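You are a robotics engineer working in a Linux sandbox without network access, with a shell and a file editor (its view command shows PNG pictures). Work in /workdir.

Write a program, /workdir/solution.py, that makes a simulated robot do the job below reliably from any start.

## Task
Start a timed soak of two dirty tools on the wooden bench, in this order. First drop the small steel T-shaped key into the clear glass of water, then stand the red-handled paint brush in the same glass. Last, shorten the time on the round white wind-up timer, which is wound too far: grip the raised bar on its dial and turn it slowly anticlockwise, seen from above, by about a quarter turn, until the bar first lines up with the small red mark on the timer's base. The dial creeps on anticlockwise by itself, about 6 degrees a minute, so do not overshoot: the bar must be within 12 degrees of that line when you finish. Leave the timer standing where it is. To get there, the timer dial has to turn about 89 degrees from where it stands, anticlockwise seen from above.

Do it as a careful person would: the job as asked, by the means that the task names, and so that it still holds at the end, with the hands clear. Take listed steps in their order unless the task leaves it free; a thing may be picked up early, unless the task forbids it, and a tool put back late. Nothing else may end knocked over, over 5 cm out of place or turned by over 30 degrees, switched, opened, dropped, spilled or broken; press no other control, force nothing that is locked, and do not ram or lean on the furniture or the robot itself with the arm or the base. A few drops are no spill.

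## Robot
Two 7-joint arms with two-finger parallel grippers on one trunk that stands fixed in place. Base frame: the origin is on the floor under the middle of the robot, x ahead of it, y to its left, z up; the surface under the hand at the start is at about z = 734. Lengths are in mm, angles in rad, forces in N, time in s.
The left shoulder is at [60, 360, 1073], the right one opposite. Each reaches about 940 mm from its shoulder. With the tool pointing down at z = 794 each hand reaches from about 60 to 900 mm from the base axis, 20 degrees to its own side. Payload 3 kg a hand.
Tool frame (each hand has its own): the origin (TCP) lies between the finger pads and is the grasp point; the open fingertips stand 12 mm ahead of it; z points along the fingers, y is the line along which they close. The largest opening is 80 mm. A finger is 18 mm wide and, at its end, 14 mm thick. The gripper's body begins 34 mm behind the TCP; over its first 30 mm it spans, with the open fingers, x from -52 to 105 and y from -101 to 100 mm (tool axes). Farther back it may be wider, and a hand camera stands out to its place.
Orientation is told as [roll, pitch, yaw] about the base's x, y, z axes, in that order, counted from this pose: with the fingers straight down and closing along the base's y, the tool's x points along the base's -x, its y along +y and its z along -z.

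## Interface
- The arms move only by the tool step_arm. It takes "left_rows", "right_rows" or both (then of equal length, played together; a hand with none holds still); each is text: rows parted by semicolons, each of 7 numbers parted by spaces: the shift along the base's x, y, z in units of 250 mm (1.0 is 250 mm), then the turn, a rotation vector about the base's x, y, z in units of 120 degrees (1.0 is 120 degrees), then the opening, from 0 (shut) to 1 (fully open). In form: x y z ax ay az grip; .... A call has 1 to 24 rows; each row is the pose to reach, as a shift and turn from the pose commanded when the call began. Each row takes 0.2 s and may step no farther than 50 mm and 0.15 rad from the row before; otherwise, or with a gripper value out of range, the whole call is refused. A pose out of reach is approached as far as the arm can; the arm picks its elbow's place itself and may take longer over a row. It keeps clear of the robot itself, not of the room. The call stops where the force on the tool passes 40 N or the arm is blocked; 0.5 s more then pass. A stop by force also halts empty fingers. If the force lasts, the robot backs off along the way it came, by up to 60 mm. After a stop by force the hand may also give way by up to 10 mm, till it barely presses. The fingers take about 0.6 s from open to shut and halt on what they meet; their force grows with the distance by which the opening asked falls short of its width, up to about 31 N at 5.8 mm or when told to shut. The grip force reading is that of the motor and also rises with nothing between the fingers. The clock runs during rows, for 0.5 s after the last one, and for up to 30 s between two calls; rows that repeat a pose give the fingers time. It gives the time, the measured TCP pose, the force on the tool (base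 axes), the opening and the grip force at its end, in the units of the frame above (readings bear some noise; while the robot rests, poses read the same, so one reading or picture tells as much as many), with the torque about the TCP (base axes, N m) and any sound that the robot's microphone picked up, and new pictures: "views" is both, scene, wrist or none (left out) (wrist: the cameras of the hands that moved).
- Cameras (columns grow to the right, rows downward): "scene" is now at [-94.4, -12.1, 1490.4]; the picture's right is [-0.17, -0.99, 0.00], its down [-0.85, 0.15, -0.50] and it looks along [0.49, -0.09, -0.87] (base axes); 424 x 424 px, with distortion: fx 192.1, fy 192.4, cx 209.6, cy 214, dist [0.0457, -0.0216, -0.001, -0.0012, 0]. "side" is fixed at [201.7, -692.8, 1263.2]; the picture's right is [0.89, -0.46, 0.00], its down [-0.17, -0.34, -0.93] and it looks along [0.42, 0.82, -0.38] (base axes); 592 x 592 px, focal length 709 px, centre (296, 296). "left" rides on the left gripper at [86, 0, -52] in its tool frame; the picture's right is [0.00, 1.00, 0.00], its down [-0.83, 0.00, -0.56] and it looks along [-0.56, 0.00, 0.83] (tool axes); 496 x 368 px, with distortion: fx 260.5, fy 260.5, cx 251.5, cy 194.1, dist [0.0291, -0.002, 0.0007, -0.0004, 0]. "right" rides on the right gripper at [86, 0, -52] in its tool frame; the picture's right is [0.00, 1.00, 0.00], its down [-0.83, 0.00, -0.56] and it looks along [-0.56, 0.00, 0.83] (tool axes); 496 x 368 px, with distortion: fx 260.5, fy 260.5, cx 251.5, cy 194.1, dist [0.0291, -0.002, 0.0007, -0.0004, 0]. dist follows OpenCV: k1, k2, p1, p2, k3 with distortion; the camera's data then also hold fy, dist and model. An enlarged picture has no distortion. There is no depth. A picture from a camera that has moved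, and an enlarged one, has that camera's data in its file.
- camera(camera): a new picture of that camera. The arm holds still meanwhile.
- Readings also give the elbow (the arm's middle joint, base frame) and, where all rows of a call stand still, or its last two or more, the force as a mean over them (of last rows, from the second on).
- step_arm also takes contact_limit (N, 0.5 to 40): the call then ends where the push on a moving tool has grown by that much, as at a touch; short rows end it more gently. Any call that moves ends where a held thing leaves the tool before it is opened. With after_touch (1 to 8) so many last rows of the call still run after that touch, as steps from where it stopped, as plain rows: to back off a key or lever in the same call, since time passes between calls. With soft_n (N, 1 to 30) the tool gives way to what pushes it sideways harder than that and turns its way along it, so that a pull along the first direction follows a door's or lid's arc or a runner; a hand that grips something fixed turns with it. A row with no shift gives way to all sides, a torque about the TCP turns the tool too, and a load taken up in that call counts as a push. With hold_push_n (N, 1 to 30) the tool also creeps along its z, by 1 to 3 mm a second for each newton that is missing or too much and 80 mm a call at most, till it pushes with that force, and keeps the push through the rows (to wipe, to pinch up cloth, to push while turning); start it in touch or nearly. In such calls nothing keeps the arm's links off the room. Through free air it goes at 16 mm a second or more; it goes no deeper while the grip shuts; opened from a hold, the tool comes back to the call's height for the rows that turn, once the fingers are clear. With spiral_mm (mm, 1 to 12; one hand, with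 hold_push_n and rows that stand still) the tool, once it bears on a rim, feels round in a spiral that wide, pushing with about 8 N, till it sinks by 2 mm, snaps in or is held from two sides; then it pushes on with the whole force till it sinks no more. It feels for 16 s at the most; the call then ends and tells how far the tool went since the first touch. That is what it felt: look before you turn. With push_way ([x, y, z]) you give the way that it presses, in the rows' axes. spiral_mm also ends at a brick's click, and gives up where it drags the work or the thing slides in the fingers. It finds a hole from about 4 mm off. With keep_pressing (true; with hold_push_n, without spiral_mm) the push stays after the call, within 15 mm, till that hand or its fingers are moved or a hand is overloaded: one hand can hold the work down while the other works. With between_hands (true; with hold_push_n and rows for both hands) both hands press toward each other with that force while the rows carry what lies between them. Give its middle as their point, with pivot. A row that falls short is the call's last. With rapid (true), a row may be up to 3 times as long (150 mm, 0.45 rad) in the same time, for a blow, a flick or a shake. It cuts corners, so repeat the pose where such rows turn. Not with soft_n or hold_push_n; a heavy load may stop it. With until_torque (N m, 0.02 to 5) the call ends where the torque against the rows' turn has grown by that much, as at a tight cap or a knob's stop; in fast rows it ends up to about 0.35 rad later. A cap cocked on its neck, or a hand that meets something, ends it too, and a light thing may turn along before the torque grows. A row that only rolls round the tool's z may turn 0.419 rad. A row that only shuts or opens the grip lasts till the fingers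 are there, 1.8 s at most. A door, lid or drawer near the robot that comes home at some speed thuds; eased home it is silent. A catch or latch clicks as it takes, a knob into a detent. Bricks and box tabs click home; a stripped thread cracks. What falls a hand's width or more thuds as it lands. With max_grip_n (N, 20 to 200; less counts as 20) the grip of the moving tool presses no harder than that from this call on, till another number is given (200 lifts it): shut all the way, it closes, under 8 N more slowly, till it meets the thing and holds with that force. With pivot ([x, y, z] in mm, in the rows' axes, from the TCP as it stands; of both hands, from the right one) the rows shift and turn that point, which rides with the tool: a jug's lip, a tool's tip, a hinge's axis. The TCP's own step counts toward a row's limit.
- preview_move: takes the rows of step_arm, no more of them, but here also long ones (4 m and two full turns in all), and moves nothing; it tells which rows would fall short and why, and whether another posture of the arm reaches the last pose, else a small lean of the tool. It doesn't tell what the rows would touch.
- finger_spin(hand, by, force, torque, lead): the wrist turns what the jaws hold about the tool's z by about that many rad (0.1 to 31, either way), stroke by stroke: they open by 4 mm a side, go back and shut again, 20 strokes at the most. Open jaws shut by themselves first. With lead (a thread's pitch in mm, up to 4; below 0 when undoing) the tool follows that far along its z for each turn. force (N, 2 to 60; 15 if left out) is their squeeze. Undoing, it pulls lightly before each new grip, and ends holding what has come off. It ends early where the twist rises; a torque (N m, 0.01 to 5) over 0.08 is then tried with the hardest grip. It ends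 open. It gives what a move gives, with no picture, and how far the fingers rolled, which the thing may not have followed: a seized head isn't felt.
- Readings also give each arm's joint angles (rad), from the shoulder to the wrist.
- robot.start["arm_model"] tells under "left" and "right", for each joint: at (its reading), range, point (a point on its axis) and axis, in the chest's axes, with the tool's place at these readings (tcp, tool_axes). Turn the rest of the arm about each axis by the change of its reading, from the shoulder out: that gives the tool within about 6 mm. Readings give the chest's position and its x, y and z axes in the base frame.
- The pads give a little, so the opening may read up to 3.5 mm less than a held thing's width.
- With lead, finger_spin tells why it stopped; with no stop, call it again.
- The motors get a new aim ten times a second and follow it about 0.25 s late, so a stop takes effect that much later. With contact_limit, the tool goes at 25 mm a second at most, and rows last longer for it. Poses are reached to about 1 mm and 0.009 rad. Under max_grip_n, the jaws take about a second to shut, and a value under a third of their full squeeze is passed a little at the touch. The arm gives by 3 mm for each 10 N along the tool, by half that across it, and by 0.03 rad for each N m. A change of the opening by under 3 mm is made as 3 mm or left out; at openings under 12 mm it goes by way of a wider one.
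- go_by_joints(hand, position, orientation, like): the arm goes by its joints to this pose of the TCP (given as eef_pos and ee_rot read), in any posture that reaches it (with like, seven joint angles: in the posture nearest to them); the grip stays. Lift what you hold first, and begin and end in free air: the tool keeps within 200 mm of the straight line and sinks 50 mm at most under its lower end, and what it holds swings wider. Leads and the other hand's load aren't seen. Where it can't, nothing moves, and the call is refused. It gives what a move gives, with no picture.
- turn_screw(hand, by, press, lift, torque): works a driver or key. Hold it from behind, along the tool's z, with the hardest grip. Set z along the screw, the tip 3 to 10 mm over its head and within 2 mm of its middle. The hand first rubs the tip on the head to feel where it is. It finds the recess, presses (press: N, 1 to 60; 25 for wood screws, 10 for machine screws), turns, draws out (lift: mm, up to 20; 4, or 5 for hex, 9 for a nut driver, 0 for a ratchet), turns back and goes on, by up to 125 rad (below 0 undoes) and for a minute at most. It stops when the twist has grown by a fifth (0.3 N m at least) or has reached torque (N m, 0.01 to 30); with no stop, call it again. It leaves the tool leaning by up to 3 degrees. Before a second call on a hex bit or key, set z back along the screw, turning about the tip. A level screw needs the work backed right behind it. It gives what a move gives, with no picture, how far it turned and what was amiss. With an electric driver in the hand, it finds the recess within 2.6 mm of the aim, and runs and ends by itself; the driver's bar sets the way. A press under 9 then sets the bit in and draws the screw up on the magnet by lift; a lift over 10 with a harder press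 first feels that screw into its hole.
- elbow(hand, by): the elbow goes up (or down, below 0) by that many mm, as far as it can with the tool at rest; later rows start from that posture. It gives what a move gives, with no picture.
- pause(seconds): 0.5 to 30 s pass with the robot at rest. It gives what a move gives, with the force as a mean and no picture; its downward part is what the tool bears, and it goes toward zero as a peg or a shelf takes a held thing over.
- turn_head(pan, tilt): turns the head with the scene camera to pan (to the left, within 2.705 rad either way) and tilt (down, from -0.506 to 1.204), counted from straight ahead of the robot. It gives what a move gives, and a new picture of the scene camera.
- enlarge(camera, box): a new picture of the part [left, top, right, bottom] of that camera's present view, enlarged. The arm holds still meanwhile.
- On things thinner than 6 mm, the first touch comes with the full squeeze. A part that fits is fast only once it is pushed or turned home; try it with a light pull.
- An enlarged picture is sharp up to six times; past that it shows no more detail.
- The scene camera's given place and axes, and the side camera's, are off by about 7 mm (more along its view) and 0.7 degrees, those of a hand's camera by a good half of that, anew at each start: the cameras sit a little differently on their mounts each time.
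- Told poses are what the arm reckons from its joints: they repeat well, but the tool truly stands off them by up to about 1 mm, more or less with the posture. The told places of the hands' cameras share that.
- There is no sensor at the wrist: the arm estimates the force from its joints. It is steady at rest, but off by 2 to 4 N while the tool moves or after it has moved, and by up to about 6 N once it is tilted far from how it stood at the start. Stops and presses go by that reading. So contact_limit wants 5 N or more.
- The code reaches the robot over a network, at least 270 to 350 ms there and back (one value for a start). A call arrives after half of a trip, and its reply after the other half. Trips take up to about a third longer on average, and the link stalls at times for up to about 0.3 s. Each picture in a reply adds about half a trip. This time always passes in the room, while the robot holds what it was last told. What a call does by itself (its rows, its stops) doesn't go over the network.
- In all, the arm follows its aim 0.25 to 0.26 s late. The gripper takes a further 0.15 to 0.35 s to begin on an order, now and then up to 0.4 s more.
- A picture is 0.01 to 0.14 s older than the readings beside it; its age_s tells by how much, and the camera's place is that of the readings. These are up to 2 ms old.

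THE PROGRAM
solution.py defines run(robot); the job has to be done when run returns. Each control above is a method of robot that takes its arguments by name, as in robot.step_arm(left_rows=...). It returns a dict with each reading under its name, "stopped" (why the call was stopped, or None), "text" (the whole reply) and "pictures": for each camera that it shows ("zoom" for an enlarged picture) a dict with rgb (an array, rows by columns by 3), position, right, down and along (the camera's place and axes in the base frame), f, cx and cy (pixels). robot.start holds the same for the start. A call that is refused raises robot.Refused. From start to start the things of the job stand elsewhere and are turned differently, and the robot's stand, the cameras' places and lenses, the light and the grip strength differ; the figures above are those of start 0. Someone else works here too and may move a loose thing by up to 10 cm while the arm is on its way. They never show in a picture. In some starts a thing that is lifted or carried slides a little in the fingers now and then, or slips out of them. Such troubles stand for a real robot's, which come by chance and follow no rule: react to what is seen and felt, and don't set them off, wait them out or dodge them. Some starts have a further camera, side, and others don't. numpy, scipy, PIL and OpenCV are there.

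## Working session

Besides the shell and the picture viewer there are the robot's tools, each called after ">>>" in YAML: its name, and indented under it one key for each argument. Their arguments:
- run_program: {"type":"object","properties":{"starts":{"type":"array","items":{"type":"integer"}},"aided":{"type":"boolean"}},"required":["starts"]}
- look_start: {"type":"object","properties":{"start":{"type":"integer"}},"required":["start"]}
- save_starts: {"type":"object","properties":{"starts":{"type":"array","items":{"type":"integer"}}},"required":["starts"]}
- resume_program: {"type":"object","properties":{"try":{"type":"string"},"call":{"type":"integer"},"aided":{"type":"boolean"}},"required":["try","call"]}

Start 0 reads:
t: 0.0
left_eef_pos: [594.3, 201.2, 1114.8]
left_ee_rot: [0.0, 0.0, 0.0]
left_contact_force: [0.0, 0.0, 0.0]
left_torque: [0.0, 0.0, 0.0]
left_gripper_width: 80.1
left_grip_force: 0.0
left_joint angles: [0.202, 0.0, 0.086, 1.953, 0.0, 1.187, 0.288]
left_elbow: [139.0, 336.1, 1388.9]
right_eef_pos: [633.4, -274.4, 1145.5]
right_ee_rot: [0.002, 0.0, 0.0]
right_contact_force: [0.0, 0.0, 0.0]
right_torque: [0.0, 0.0, 0.0]
right_gripper_width: 80.1
right_grip_force: 0.2
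right_joint angles: [0.086, 0.058, 0.065, 1.805, -0.002, 1.279, 0.15]
right_elbow: [158.9, -346.1, 1384.0]
chest position: [0.0, -0.0, 1072.8]
chest axes: [[1.0, -0.0002, 0.0], [0.0002, 1.0, 0.0], [0.0, 0.0, 1.0]]
head pan, tilt: [-0.171, 1.049]
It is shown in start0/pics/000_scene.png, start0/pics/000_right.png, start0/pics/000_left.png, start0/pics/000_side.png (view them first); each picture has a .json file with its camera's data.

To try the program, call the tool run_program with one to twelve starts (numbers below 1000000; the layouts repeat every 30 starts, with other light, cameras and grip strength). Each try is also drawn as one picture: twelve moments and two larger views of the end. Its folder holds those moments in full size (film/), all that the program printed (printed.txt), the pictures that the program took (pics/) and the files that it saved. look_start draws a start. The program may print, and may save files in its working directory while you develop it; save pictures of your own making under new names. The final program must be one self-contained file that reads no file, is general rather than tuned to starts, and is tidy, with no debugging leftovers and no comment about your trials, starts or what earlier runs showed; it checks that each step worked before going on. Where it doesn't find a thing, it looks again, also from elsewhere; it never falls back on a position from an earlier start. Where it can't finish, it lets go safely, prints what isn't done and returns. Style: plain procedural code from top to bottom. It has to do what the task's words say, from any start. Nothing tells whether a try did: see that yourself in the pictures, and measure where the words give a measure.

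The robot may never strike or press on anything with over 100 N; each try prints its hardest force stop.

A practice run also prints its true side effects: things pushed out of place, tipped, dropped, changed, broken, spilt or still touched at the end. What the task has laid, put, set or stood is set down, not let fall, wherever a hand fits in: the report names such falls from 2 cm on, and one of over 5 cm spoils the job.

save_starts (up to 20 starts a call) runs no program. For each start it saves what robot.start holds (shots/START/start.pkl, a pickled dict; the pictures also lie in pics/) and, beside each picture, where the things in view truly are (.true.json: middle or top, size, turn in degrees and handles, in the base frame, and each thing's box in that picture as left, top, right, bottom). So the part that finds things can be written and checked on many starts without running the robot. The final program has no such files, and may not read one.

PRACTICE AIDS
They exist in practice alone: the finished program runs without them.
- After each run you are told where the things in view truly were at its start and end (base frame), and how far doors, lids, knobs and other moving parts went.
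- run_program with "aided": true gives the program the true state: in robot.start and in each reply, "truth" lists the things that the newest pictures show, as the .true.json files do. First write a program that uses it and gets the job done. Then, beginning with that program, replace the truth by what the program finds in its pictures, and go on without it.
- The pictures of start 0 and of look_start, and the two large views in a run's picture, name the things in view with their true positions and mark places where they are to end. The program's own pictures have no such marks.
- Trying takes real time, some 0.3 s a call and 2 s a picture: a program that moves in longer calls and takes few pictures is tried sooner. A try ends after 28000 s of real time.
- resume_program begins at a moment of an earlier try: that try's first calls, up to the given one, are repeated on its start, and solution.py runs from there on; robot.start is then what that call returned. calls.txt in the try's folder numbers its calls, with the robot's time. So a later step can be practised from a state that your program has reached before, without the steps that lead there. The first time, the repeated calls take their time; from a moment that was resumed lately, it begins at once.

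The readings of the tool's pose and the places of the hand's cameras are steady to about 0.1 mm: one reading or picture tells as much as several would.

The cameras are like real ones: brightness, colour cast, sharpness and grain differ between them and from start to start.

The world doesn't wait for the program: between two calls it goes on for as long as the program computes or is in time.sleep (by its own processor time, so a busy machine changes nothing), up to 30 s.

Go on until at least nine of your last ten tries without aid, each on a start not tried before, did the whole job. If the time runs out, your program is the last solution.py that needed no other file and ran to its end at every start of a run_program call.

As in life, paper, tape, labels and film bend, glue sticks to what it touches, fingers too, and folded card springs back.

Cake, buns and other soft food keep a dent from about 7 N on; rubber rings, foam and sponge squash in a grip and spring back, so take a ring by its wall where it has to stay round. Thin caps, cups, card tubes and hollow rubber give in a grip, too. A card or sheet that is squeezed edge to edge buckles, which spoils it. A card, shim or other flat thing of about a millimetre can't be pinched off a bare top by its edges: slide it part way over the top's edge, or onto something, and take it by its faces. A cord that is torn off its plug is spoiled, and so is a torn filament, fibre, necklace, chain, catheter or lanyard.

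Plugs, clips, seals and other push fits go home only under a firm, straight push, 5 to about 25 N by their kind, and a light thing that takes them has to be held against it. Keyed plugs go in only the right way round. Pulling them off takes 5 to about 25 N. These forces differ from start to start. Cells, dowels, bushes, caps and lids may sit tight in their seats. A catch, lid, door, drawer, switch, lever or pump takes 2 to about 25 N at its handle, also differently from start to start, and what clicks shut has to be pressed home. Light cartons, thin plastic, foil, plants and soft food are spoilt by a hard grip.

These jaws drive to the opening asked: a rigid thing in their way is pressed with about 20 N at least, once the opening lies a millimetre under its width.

```bash
cd /workdir; ls -laR . | head -50; cat start0/pics/*.json; nproc; python3 -c "import cv2, scipy, numpy; print(cv2.__version__, scipy.__version__, numpy.__version__)"
```

```text
.:
total 16
drwxr-xr-x  4 agent agent 4096 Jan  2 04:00 .
drwxr-xr-x 22 root  root  4096 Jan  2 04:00 ..
drwxr-xr-x  2 agent agent 4096 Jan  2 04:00 pics
drwxr-xr-x  3 agent agent 4096 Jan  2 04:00 start0

./pics:
total 8
drwxr-xr-x 2 agent agent 4096 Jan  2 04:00 .
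drwxr-xr-x 4 agent agent 4096 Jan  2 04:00 ..

./start0:
total 12
drwxr-xr-x 3 agent agent 4096 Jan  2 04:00 .
drwxr-xr-x 4 agent agent 4096 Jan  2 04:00 ..
drwxr-xr-x 2 agent agent 4096 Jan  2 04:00 pics

./start0/pics:
total 1324
drwxr-xr-x 2 agent agent   4096 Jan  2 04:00 .
drwxr-xr-x 3 agent agent   4096 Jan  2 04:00 ..
-rw-r--r-- 1 agent agent    272 Jan  1  1970 000_left.json
-rw-r--r-- 1 agent agent 240984 Jan  1  1970 000_left.png
-rw-r--r-- 1 agent agent    272 Jan  1  1970 000_right.json
-rw-r--r-- 1 agent agent 256333 Jan  1  1970 000_right.png
-rw-r--r-- 1 agent agent    275 Jan  1  1970 000_scene.json
-rw-r--r-- 1 agent agent 257285 Jan  1  1970 000_scene.png
-rw-r--r-- 1 agent agent    197 Jan  1  1970 000_side.json
-rw-r--r-- 1 agent agent 573353 Jan  1  1970 000_side.png
{"position": [507.8, 201.2, 1166.6], "right": [0.0017, 1.0, 0.0009], "down": [0.8273, -0.0019, 0.5618], "along": [0.5618, -0.0003, -0.8273], "f": 260.5, "cx": 251.5, "cy": 194.1, "fy": 260.5, "dist": [0.0291, -0.002, 0.0007, -0.0004, 0], "model": "radial", "age_s": 0.033}{"position": [544.8, -275.9, 1196.1], "right": [0.0008, 1.0, 0.0021], "down": [0.8273, -0.0018, 0.5617], "along": [0.5617, 0.0013, -0.8273], "f": 260.5, "cx": 251.5, "cy": 194.1, "fy": 260.5, "dist": [0.0291, -0.002, 0.0007, -0.0004, 0], "model": "radial", "age_s": 0.047}{"position": [-94.4, -12.1, 1490.4], "right": [-0.1712, -0.9852, 0.0], "down": [-0.8539, 0.1484, -0.4988], "along": [0.4914, -0.0854, -0.8667], "f": 192.1, "cx": 209.6, "cy": 214.0, "fy": 192.4, "dist": [0.0457, -0.0216, -0.001, -0.0012, 0], "model": "radial", "age_s": 0.03}{"position": [201.7, -692.8, 1263.2], "right": [0.8894, -0.4571, 0.0], "down": [-0.1735, -0.3377, -0.9251], "along": [0.4229, 0.8228, -0.3796], "f": 709.3, "cx": 296.0, "cy": 296.0, "age_s":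 0.046}2
4.12.0 1.16.1 2.3.5
```

View /workdir/start0/pics/000_scene.png

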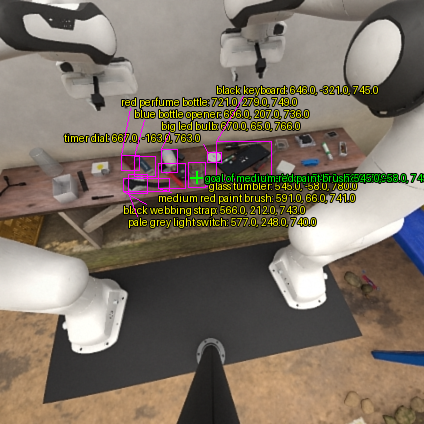

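View /workdir/start0/pics/000_right.png

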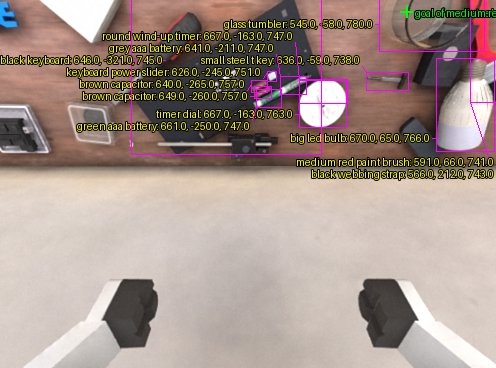

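View /workdir/start0/pics/000_left.png

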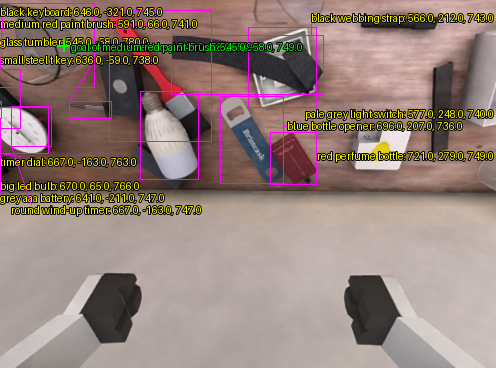

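View /workdir/start0/pics/000_side.png

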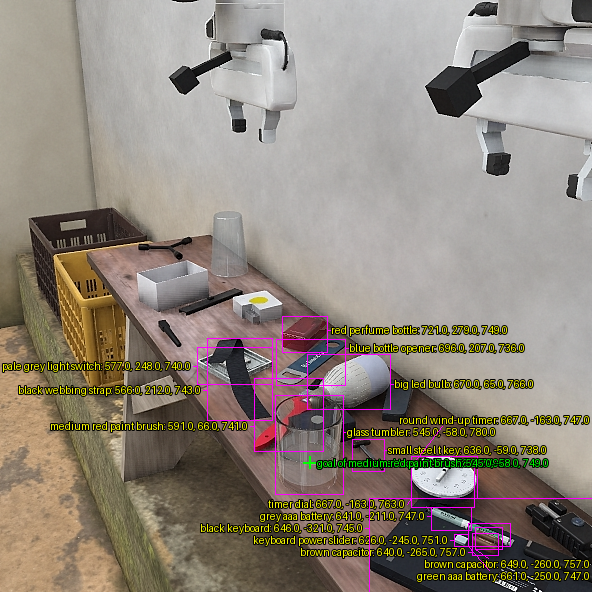

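>>> save_starts:
  starts: [0,1,2,3,4,5,6,7,8,9,10,11,12,13,14,15,16,17,18,19]

```text
shots/0: start.pkl, pics/000_scene.true.json, pics/000_right.true.json, pics/000_left.true.json, pics/000_side.true.json
shots/1: start.pkl, pics/000_scene.true.json, pics/000_right.true.json, pics/000_left.true.json, pics/000_side.true.json
shots/2: start.pkl, pics/000_scene.true.json, pics/000_right.true.json, pics/000_left.true.json, pics/000_side.true.json
shots/3: start.pkl, pics/000_scene.true.json, pics/000_right.true.json, pics/000_left.true.json, pics/000_side.true.json
shots/4: start.pkl, pics/000_scene.true.json, pics/000_right.true.json, pics/000_left.true.json, pics/000_side.true.json
shots/5: start.pkl, pics/000_scene.true.json, pics/000_right.true.json, pics/000_left.true.json, pics/000_side.true.json
shots/6: start.pkl, pics/000_scene.true.json, pics/000_right.true.json, pics/000_left.true.json, pics/000_side.true.json
shots/7: start.pkl, pics/000_scene.true.json, pics/000_right.true.json, pics/000_left.true.json, pics/000_side.true.json
shots/8: start.pkl, pics/000_scene.true.json, pics/000_right.true.json, pics/000_left.true.json, pics/000_side.true.json
shots/9: start.pkl, pics/000_scene.true.json, pics/000_right.true.json, pics/000_left.true.json, pics/000_side.true.json
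shots/10: start.pkl, pics/000_scene.true.json, pics/000_right.true.json, pics/000_left.true.json, pics/000_side.true.json
shots/11: start.pkl, pics/000_scene.true.json, pics/000_right.true.json, pics/000_left.true.json, pics/000_side.true.json
shots/12: start.pkl, pics/000_scene.true.json, pics/000_right.true.json, pics/000_left.true.json, pics/000_side.true.json
shots/13: start.pkl, pics/000_scene.true.json, pics/000_right.true.json, pics/000_left.true.json, pics/000_side.true.json
shots/14: start.pkl, pics/000_scene.true.json, pics/000_right.true.json, pics/000_left.true.json, pics/000_side.true.json
shots/15: start.pkl, pics/000_scene.true.json, pics/000_right.true.json, pics/000_left.true.json, pics/000_side.true.json
shots/16: start.pkl, pics/000_scene.true.json, pics/000_right.true.json, pics/000_left.true.json, pics/000_side.true.json
shots/17: start.pkl, pics/000_scene.true.json, pics/000_right.true.json, pics/000_left.true.json, pics/000_side.true.json
shots/18: start.pkl, pics/000_scene.true.json, pics/000_right.true.json, pics/000_left.true.json, pics/000_side.true.json
shots/19: start.pkl, pics/000_scene.true.json, pics/000_right.true.json, pics/000_left.true.json, pics/000_side.true.json
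```

```bash
cd /workdir; ls -R shots | head -40; ls pics | head
```

```text
shots:
0
1
10
11
12
13
14
15
16
17
18
19
2
3
4
5
6
7
8
9

shots/0:
pics
start.pkl

shots/0/pics:
000_left.json
000_left.png
000_left.true.json
000_right.json
000_right.png
000_right.true.json
000_scene.json
000_scene.png
000_scene.true.json
000_side.json
000_side.png
000_side.true.json
```

```bash
cd /workdir; cat shots/0/pics/000_scene.true.json; echo; cat shots/0/pics/000_side.true.json; echo; python3 -c "
import pickle
d=pickle.load(open('shots/0/start.pkl','rb'))
for k,v in d.items():
    if k=='pictures':
        for c,p in v.items(): print(c,{a:(b.shape if a=='rgb' else b) for a,b in p.items()})
    else: print(k,':',v)
"
```

```text
{"time_s": 0.0, "things": [{"name": "small steel t key", "centre": [636.0, -59.0, 738.0], "size": [61.0, 26.0, 7.0], "yaw": 86.0, "tilt": 0, "foot_top_z": [734.0, 741.0]}, {"name": "glass tumbler", "centre": [545.0, -58.0, 780.0], "size": [80.0, 78.0, 92.0], "yaw": -90.0, "tilt": 0, "foot_top_z": [734.0, 826.0], "box": [188, 162, 205, 187]}, {"name": "medium red paint brush", "centre": [591.0, 66.0, 741.0], "size": [195.0, 40.0, 14.0], "yaw": 31.0, "tilt": 0, "foot_top_z": [734.0, 749.0], "box": [158, 163, 185, 188]}, {"name": "timer dial", "centre": [667.0, -163.0, 763.0], "handles": [[667.0, -163.0, 768.0]], "moves": "turns", "axis": [0.0, 0.0, -1.0], "pivot": [667.0, -163.0, 762.0], "now": 268.8, "shut_open": [0.0, 330.0], "box": [207, 152, 221, 162]}, {"name": "black webbing strap", "centre": [566.0, 212.0, 743.0], "corners": [[607.0, 286.0, 753.0], [576.0, 304.0, 756.0], [534.0, 91.0, 735.0], [564.0, 84.0, 735.0]], "top_z": 763.0, "own_corners": [[564.0, 84.0, 735.0], [556.0, 244.0, 747.0], [537.0, 268.0, 741.0], [534.0, 91.0, 735.0]], "lies_open": 0.88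, "box": [123, 178, 169, 191]}, {"name": "pale grey light switch", "centre": [577.0, 248.0, 740.0], "size": [86.0, 86.0, 12.0], "yaw": -73.0, "tilt": 0, "foot_top_z": [734.0, 746.0], "box": [128, 174, 147, 193]}, {"name": "big led bulb", "centre": [670.0, 65.0, 766.0], "size": [63.0, 63.0, 136.0], "yaw": -76.0, "tilt": 90, "foot_top_z": [730.0, 801.0], "box": [161, 149, 177, 172]}, {"name": "brown capacitor", "centre": [640.0, -265.0, 757.0], "size": [27.0, 8.0, 16.0], "yaw": -64.0, "tilt": 0, "foot_top_z": [748.0, 765.0]}, {"name": "brown capacitor", "centre": [649.0, -260.0, 757.0], "size": [29.0, 8.0, 16.0], "yaw": -63.0, "tilt": 0, "foot_top_z": [748.0, 765.0]}, {"name": "blue bottle opener", "centre": [696.0, 207.0, 736.0], "size": [176.0, 41.0, 3.0], "yaw": -150.0, "tilt": 0, "foot_top_z": [734.0, 737.0], "box": [134, 156, 155, 176]}, {"name": "red perfume bottle", "centre": [721.0, 279.0, 749.0], "size": [89.0, 49.0, 29.0], "yaw": 35.0, "tilt": 0, "foot_top_z": [734.0, 763.0], "box": [121, 155, 139, 170]}, {"name": "keyboard power slider", "centre": [626.0, -245.0, 751.0], "handles": [[626.0, -245.0, 751.0]], "moves": "slides", "axis": [0.46, -0.89, 0.0], "now": 0.0, "shut_open": [0.0, 5.0]}, {"name": "green aaa battery", "centre": [661.0, -250.0, 747.0], "size": [44.0, 10.0, 10.0], "yaw": -63.0, "tilt": 0, "foot_top_z": [742.0, 752.0]}, {"name": "grey aaa battery", "centre": [641.0, -211.0, 747.0], "size": [44.0, 10.0, 10.0], "yaw": -63.0, "tilt": 0, "foot_top_z": [742.0, 752.0]}, {"name": "black keyboard", "centre": [646.0, -321.0, 745.0], "size": [287.0, 121.0, 22.0], "yaw": -63.0, "tilt": 0, "foot_top_z": [734.0, 756.0], "box": [216, 141, 271, 179]}, {"name": "round wind-up timer", "centre": [667.0, -163.0, 747.0], "size": [72.0, 72.0, 25.0], "yaw": -63.0, "tilt":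 0, "foot_top_z": [734.0, 759.0]}]}
{"time_s": 0.0, "things": [{"name": "small steel t key", "centre": [636.0, -59.0, 738.0], "size": [61.0, 26.0, 7.0], "yaw": 86.0, "tilt": 0, "foot_top_z": [734.0, 741.0], "box": [352, 439, 384, 471]}, {"name": "glass tumbler", "centre": [545.0, -58.0, 780.0], "size": [80.0, 78.0, 92.0], "yaw": -90.0, "tilt": 0, "foot_top_z": [734.0, 826.0], "box": [275, 395, 343, 494]}, {"name": "medium red paint brush", "centre": [591.0, 66.0, 741.0], "size": [195.0, 40.0, 14.0], "yaw": 31.0, "tilt": 0, "foot_top_z": [734.0, 749.0], "box": [254, 378, 323, 451]}, {"name": "timer dial", "centre": [667.0, -163.0, 763.0], "handles": [[667.0, -163.0, 768.0]], "moves": "turns", "axis": [0.0, 0.0, -1.0], "pivot": [667.0, -163.0, 762.0], "now": 268.8, "shut_open": [0.0, 330.0], "box": [411, 456, 477, 498]}, {"name": "black webbing strap", "centre": [566.0, 212.0, 743.0], "corners": [[607.0, 286.0, 753.0], [576.0, 304.0, 756.0], [534.0, 91.0, 735.0], [564.0, 84.0, 735.0]], "top_z": 763.0, "own_corners": [[564.0, 84.0, 735.0], [556.0, 244.0, 747.0], [537.0, 268.0, 741.0], [534.0, 91.0, 735.0]], "lies_open": 0.88, "box": [207, 338, 272, 420]}, {"name": "pale grey light switch", "centre": [577.0, 248.0, 740.0], "size": [86.0, 86.0, 12.0], "yaw": -73.0, "tilt": 0, "foot_top_z": [734.0, 746.0], "box": [197, 347, 272, 384]}, {"name": "big led bulb", "centre": [670.0, 65.0, 766.0], "size": [63.0, 63.0, 136.0], "yaw": -76.0, "tilt": 90, "foot_top_z": [730.0, 801.0], "box": [307, 354, 390, 409]}, {"name": "brown capacitor", "centre": [640.0, -265.0, 757.0], "size": [27.0, 8.0, 16.0], "yaw": -64.0, "tilt": 0, "foot_top_z": [748.0, 765.0], "box": [472, 533, 498, 555]}, {"name": "brown capacitor", "centre": [649.0, -260.0, 757.0], "size": [29.0, 8.0, 16.0], "yaw": -63.0,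 "tilt": 0, "foot_top_z": [748.0, 765.0], "box": [475, 527, 502, 549]}, {"name": "blue bottle opener", "centre": [696.0, 207.0, 736.0], "size": [176.0, 41.0, 3.0], "yaw": -150.0, "tilt": 0, "foot_top_z": [734.0, 737.0], "box": [276, 339, 345, 385]}, {"name": "red perfume bottle", "centre": [721.0, 279.0, 749.0], "size": [89.0, 49.0, 29.0], "yaw": 35.0, "tilt": 0, "foot_top_z": [734.0, 763.0], "box": [282, 316, 327, 352]}, {"name": "keyboard power slider", "centre": [626.0, -245.0, 751.0], "handles": [[626.0, -245.0, 751.0]], "moves": "slides", "axis": [0.46, -0.89, 0.0], "now": 0.0, "shut_open": [0.0, 5.0], "box": [454, 534, 468, 546]}, {"name": "green aaa battery", "centre": [661.0, -250.0, 747.0], "size": [44.0, 10.0, 10.0], "yaw": -63.0, "tilt": 0, "foot_top_z": [742.0, 752.0], "box": [468, 523, 510, 546]}, {"name": "grey aaa battery", "centre": [641.0, -211.0, 747.0], "size": [44.0, 10.0, 10.0], "yaw": -63.0, "tilt": 0, "foot_top_z": [742.0, 752.0], "box": [431, 507, 471, 530]}, {"name": "black keyboard", "centre": [646.0, -321.0, 745.0], "size": [287.0, 121.0, 22.0], "yaw": -63.0, "tilt": 0, "foot_top_z": [734.0, 756.0], "box": [369, 498, 592, 592]}, {"name": "round wind-up timer", "centre": [667.0, -163.0, 747.0], "size": [72.0, 72.0, 25.0], "yaw": -63.0, "tilt": 0, "foot_top_z": [734.0, 759.0], "box": [411, 466, 474, 507]}]}
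stopped : None
text : t: 0.0
left_eef_pos: [594.3, 201.2, 1114.8]
left_ee_rot: [0.0, 0.0, 0.0]
left_contact_force: [0.0, 0.0, 0.0]
left_torque: [0.0, 0.0, 0.0]
left_gripper_width: 80.1
left_grip_force: 0.0
left_joint angles: [0.202, 0.0, 0.086, 1.953, 0.0, 1.187, 0.288]
left_elbow: [139.0, 336.1, 1388.9]
right_eef_pos: [633.4, -274.4, 1145.5]
right_ee_rot: [0.002, 0.0, 0.0]
right_contact_force: [0.0, 0.0, 0.0]
right_torque: [0.0, 0.0, 0.0]
right_gripper_width: 80.1
right_grip_force: 0.2
right_joint angles: [0.086, 0.058, 0.065, 1.805, -0.002, 1.279, 0.15]
right_elbow: [158.9, -346.1, 1384.0]
chest position: [0.0, -0.0, 1072.8]
chest axes: [[1.0, -0.0002, 0.0], [0.0002, 1.0, 0.0], [0.0, 0.0, 1.0]]
head pan, tilt: [-0.171, 1.049]
t : 0.0
left_eef_pos : [594.3, 201.2, 1114.8]
left_ee_rot : [0.0, 0.0, 0.0]
left_contact_force : [0.0, 0.0, 0.0]
left_torque : [0.0, 0.0, 0.0]
left_gripper_width : 80.1
left_grip_force : 0.0
left_joint angles : [0.202, 0.0, 0.086, 1.953, 0.0, 1.187, 0.288]
left_elbow : [139.0, 336.1, 1388.9]
right_eef_pos : [633.4, -274.4, 1145.5]
right_ee_rot : [0.002, 0.0, 0.0]
right_contact_force : [0.0, 0.0, 0.0]
right_torque : [0.0, 0.0, 0.0]
right_gripper_width : 80.1
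right_grip_force : 0.2
right_joint angles : [0.086, 0.058, 0.065, 1.805, -0.002, 1.279, 0.15]
right_elbow : [158.9, -346.1, 1384.0]
chest position : [0.0, -0.0, 1072.8]
chest axes : [[1.0, -0.0002, 0.0], [0.0002, 1.0, 0.0], [0.0, 0.0, 1.0]]
head pan, tilt : [-0.171, 1.049]
scene {'position': array([ -94.4,  -12.1, 1490.4]), 'right': array([-0.1712, -0.9852,  0.    ]), 'down': array([-0.8539,  0.1484, -0.4988]), 'along': array([ 0.4914, -0.0854, -0.8667]), 'f': 192.1, 'cx': 209.6, 'cy': 214.0, 'fy': 192.4, 'dist': array([ 0.0457, -0.0216, -0.001 , -0.0012,  0.    ]), 'model': 'radial', 'age_s': 0.03, 'rgb': (424, 424, 3)}
right {'position': array([ 544.8, -275.9, 1196.1]), 'right': array([8.0e-04, 1.0e+00, 2.1e-03]), 'down': array([ 0.8273, -0.0018,  0.5617]), 'along': array([ 0.5617,  0.0013, -0.8273]), 'f': 260.5, 'cx': 251.5, 'cy': 194.1, 'fy': 260.5, 'dist': array([ 0.0291, -0.002 ,  0.0007, -0.0004,  0.    ]), 'model': 'radial', 'age_s': 0.047, 'rgb': (368, 496, 3)}
left {'position': array([ 507.8,  201.2, 1166.6]), 'right': array([1.7e-03, 1.0e+00, 9.0e-04]), 'down': array([ 0.8273, -0.0019,  0.5618]), 'along': array([ 5.618e-01, -3.000e-04, -8.273e-01]), 'f': 260.5, 'cx': 251.5, 'cy': 194.1, 'fy': 260.5, 'dist': array([ 0.0291, -0.002 ,  0.0007, -0.0004,  0.    ]), 'model': 'radial', 'age_s': 0.033, 'rgb': (368, 496, 3)}
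side {'position': array([ 201.7, -692.8, 1263.2]), 'right': array([ 0.8894, -0.4571,  0.    ]), 'down': array([-0.1735, -0.3377, -0.9251]), 'along': array([ 0.4229,  0.8228, -0.3796]), 'f': 709.3, 'cx': 296.0, 'cy': 296.0, 'age_s': 0.046, 'rgb': (592, 592, 3)}
arm_model : {'left': {'at': [0.20316, 0.00035, 0.0857, 1.9539, 0.0, 1.18752, 0.2885], 'range': [[-2.86234, 2.86234], [-1.72788, 1.72788], [-2.86234, 2.86234], [0.10472, 3.03687], [-2.86234, 2.86234], [-0.57596, 3.12414], [-3.64774, 2.07694]], 'point': [[60.0, 360.0, 0.0], [60.0, 360.0, 0.0], [60.1, 360.0, 316.0], [139.2, 336.5, 316.0], [510.2, 226.2, 248.8], [510.2, 226.2, 248.8], [594.5, 201.2, 141.8]], 'axis': [[0.0, 0.0, -1.0], [0.2017, 0.9794, 0.0], [-0.0004, 0.0001, -1.0], [0.2849, 0.9586, 0.0], [-0.8889, 0.2642, 0.3742], [0.2849, 0.9586, 0.0], [0.0003, -0.0001, 1.0]], 'slides': [False, False, False, False, False, False, False], 'tcp': [594.5, 201.2, 41.8], 'tool_axes': [[-1.0, 0.0004, 0.0003], [0.0004, 1.0, 0.0001], [-0.0003, 0.0001, -1.0]]}, 'right': {'at': [0.0857, 0.05707, 0.06405, 1.80519, -0.00244, 1.27985, 0.14957], 'range': [[-2.86234, 2.86234], [-1.72788, 1.72788], [-2.86234, 2.86234], [0.10472, 3.03687], [-2.86234, 2.86234], [-0.57596, 3.12414], [-3.64774, 2.07694]], 'point': [[60.0, -360.0, 0.0], [60.0, -360.0, 0.0], [77.9, -358.5, 315.5], [159.4, -346.2, 310.8], [546.5, -287.7, 279.5], [546.5, -287.7, 279.5], [633.5, -274.4, 172.5]], 'axis': [[0.0, 0.0, 1.0], [-0.0856, 0.9963, 0.0], [0.0568, 0.0049, 0.9984], [-0.1491, 0.9888, 0.0036], [0.947, 0.1438, -0.2872], [-0.1497, 0.9887, 0.0013], [-0.0006, 0.0012, -1.0]], 'slides': [False, False, False, False, False, False, False], 'tcp': [633.4, -274.3, 72.5], 'tool_axes': [[-1.0, -0.0008, 0.0006], [-0.0008, 1.0, 0.0012], [-0.0006, 0.0012, -1.0]]}}
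```

>>> save_starts:
  starts: [20,21,22,23,24,25,26,27,28,29]

```text
shots/20: start.pkl, pics/000_scene.true.json, pics/000_right.true.json, pics/000_left.true.json, pics/000_side.true.json
shots/21: start.pkl, pics/000_scene.true.json, pics/000_right.true.json, pics/000_left.true.json, pics/000_side.true.json
shots/22: start.pkl, pics/000_scene.true.json, pics/000_right.true.json, pics/000_left.true.json, pics/000_side.true.json
shots/23: start.pkl, pics/000_scene.true.json, pics/000_right.true.json, pics/000_left.true.json, pics/000_side.true.json
shots/24: start.pkl, pics/000_scene.true.json, pics/000_right.true.json, pics/000_left.true.json, pics/000_side.true.json
shots/25: start.pkl, pics/000_scene.true.json, pics/000_right.true.json, pics/000_left.true.json, pics/000_side.true.json
shots/26: start.pkl, pics/000_scene.true.json, pics/000_right.true.json, pics/000_left.true.json, pics/000_side.true.json
shots/27: start.pkl, pics/000_scene.true.json, pics/000_right.true.json, pics/000_left.true.json, pics/000_side.true.json
shots/28: start.pkl, pics/000_scene.true.json, pics/000_right.true.json, pics/000_left.true.json, pics/000_side.true.json
shots/29: start.pkl, pics/000_scene.true.json, pics/000_right.true.json, pics/000_left.true.json, pics/000_side.true.json
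```

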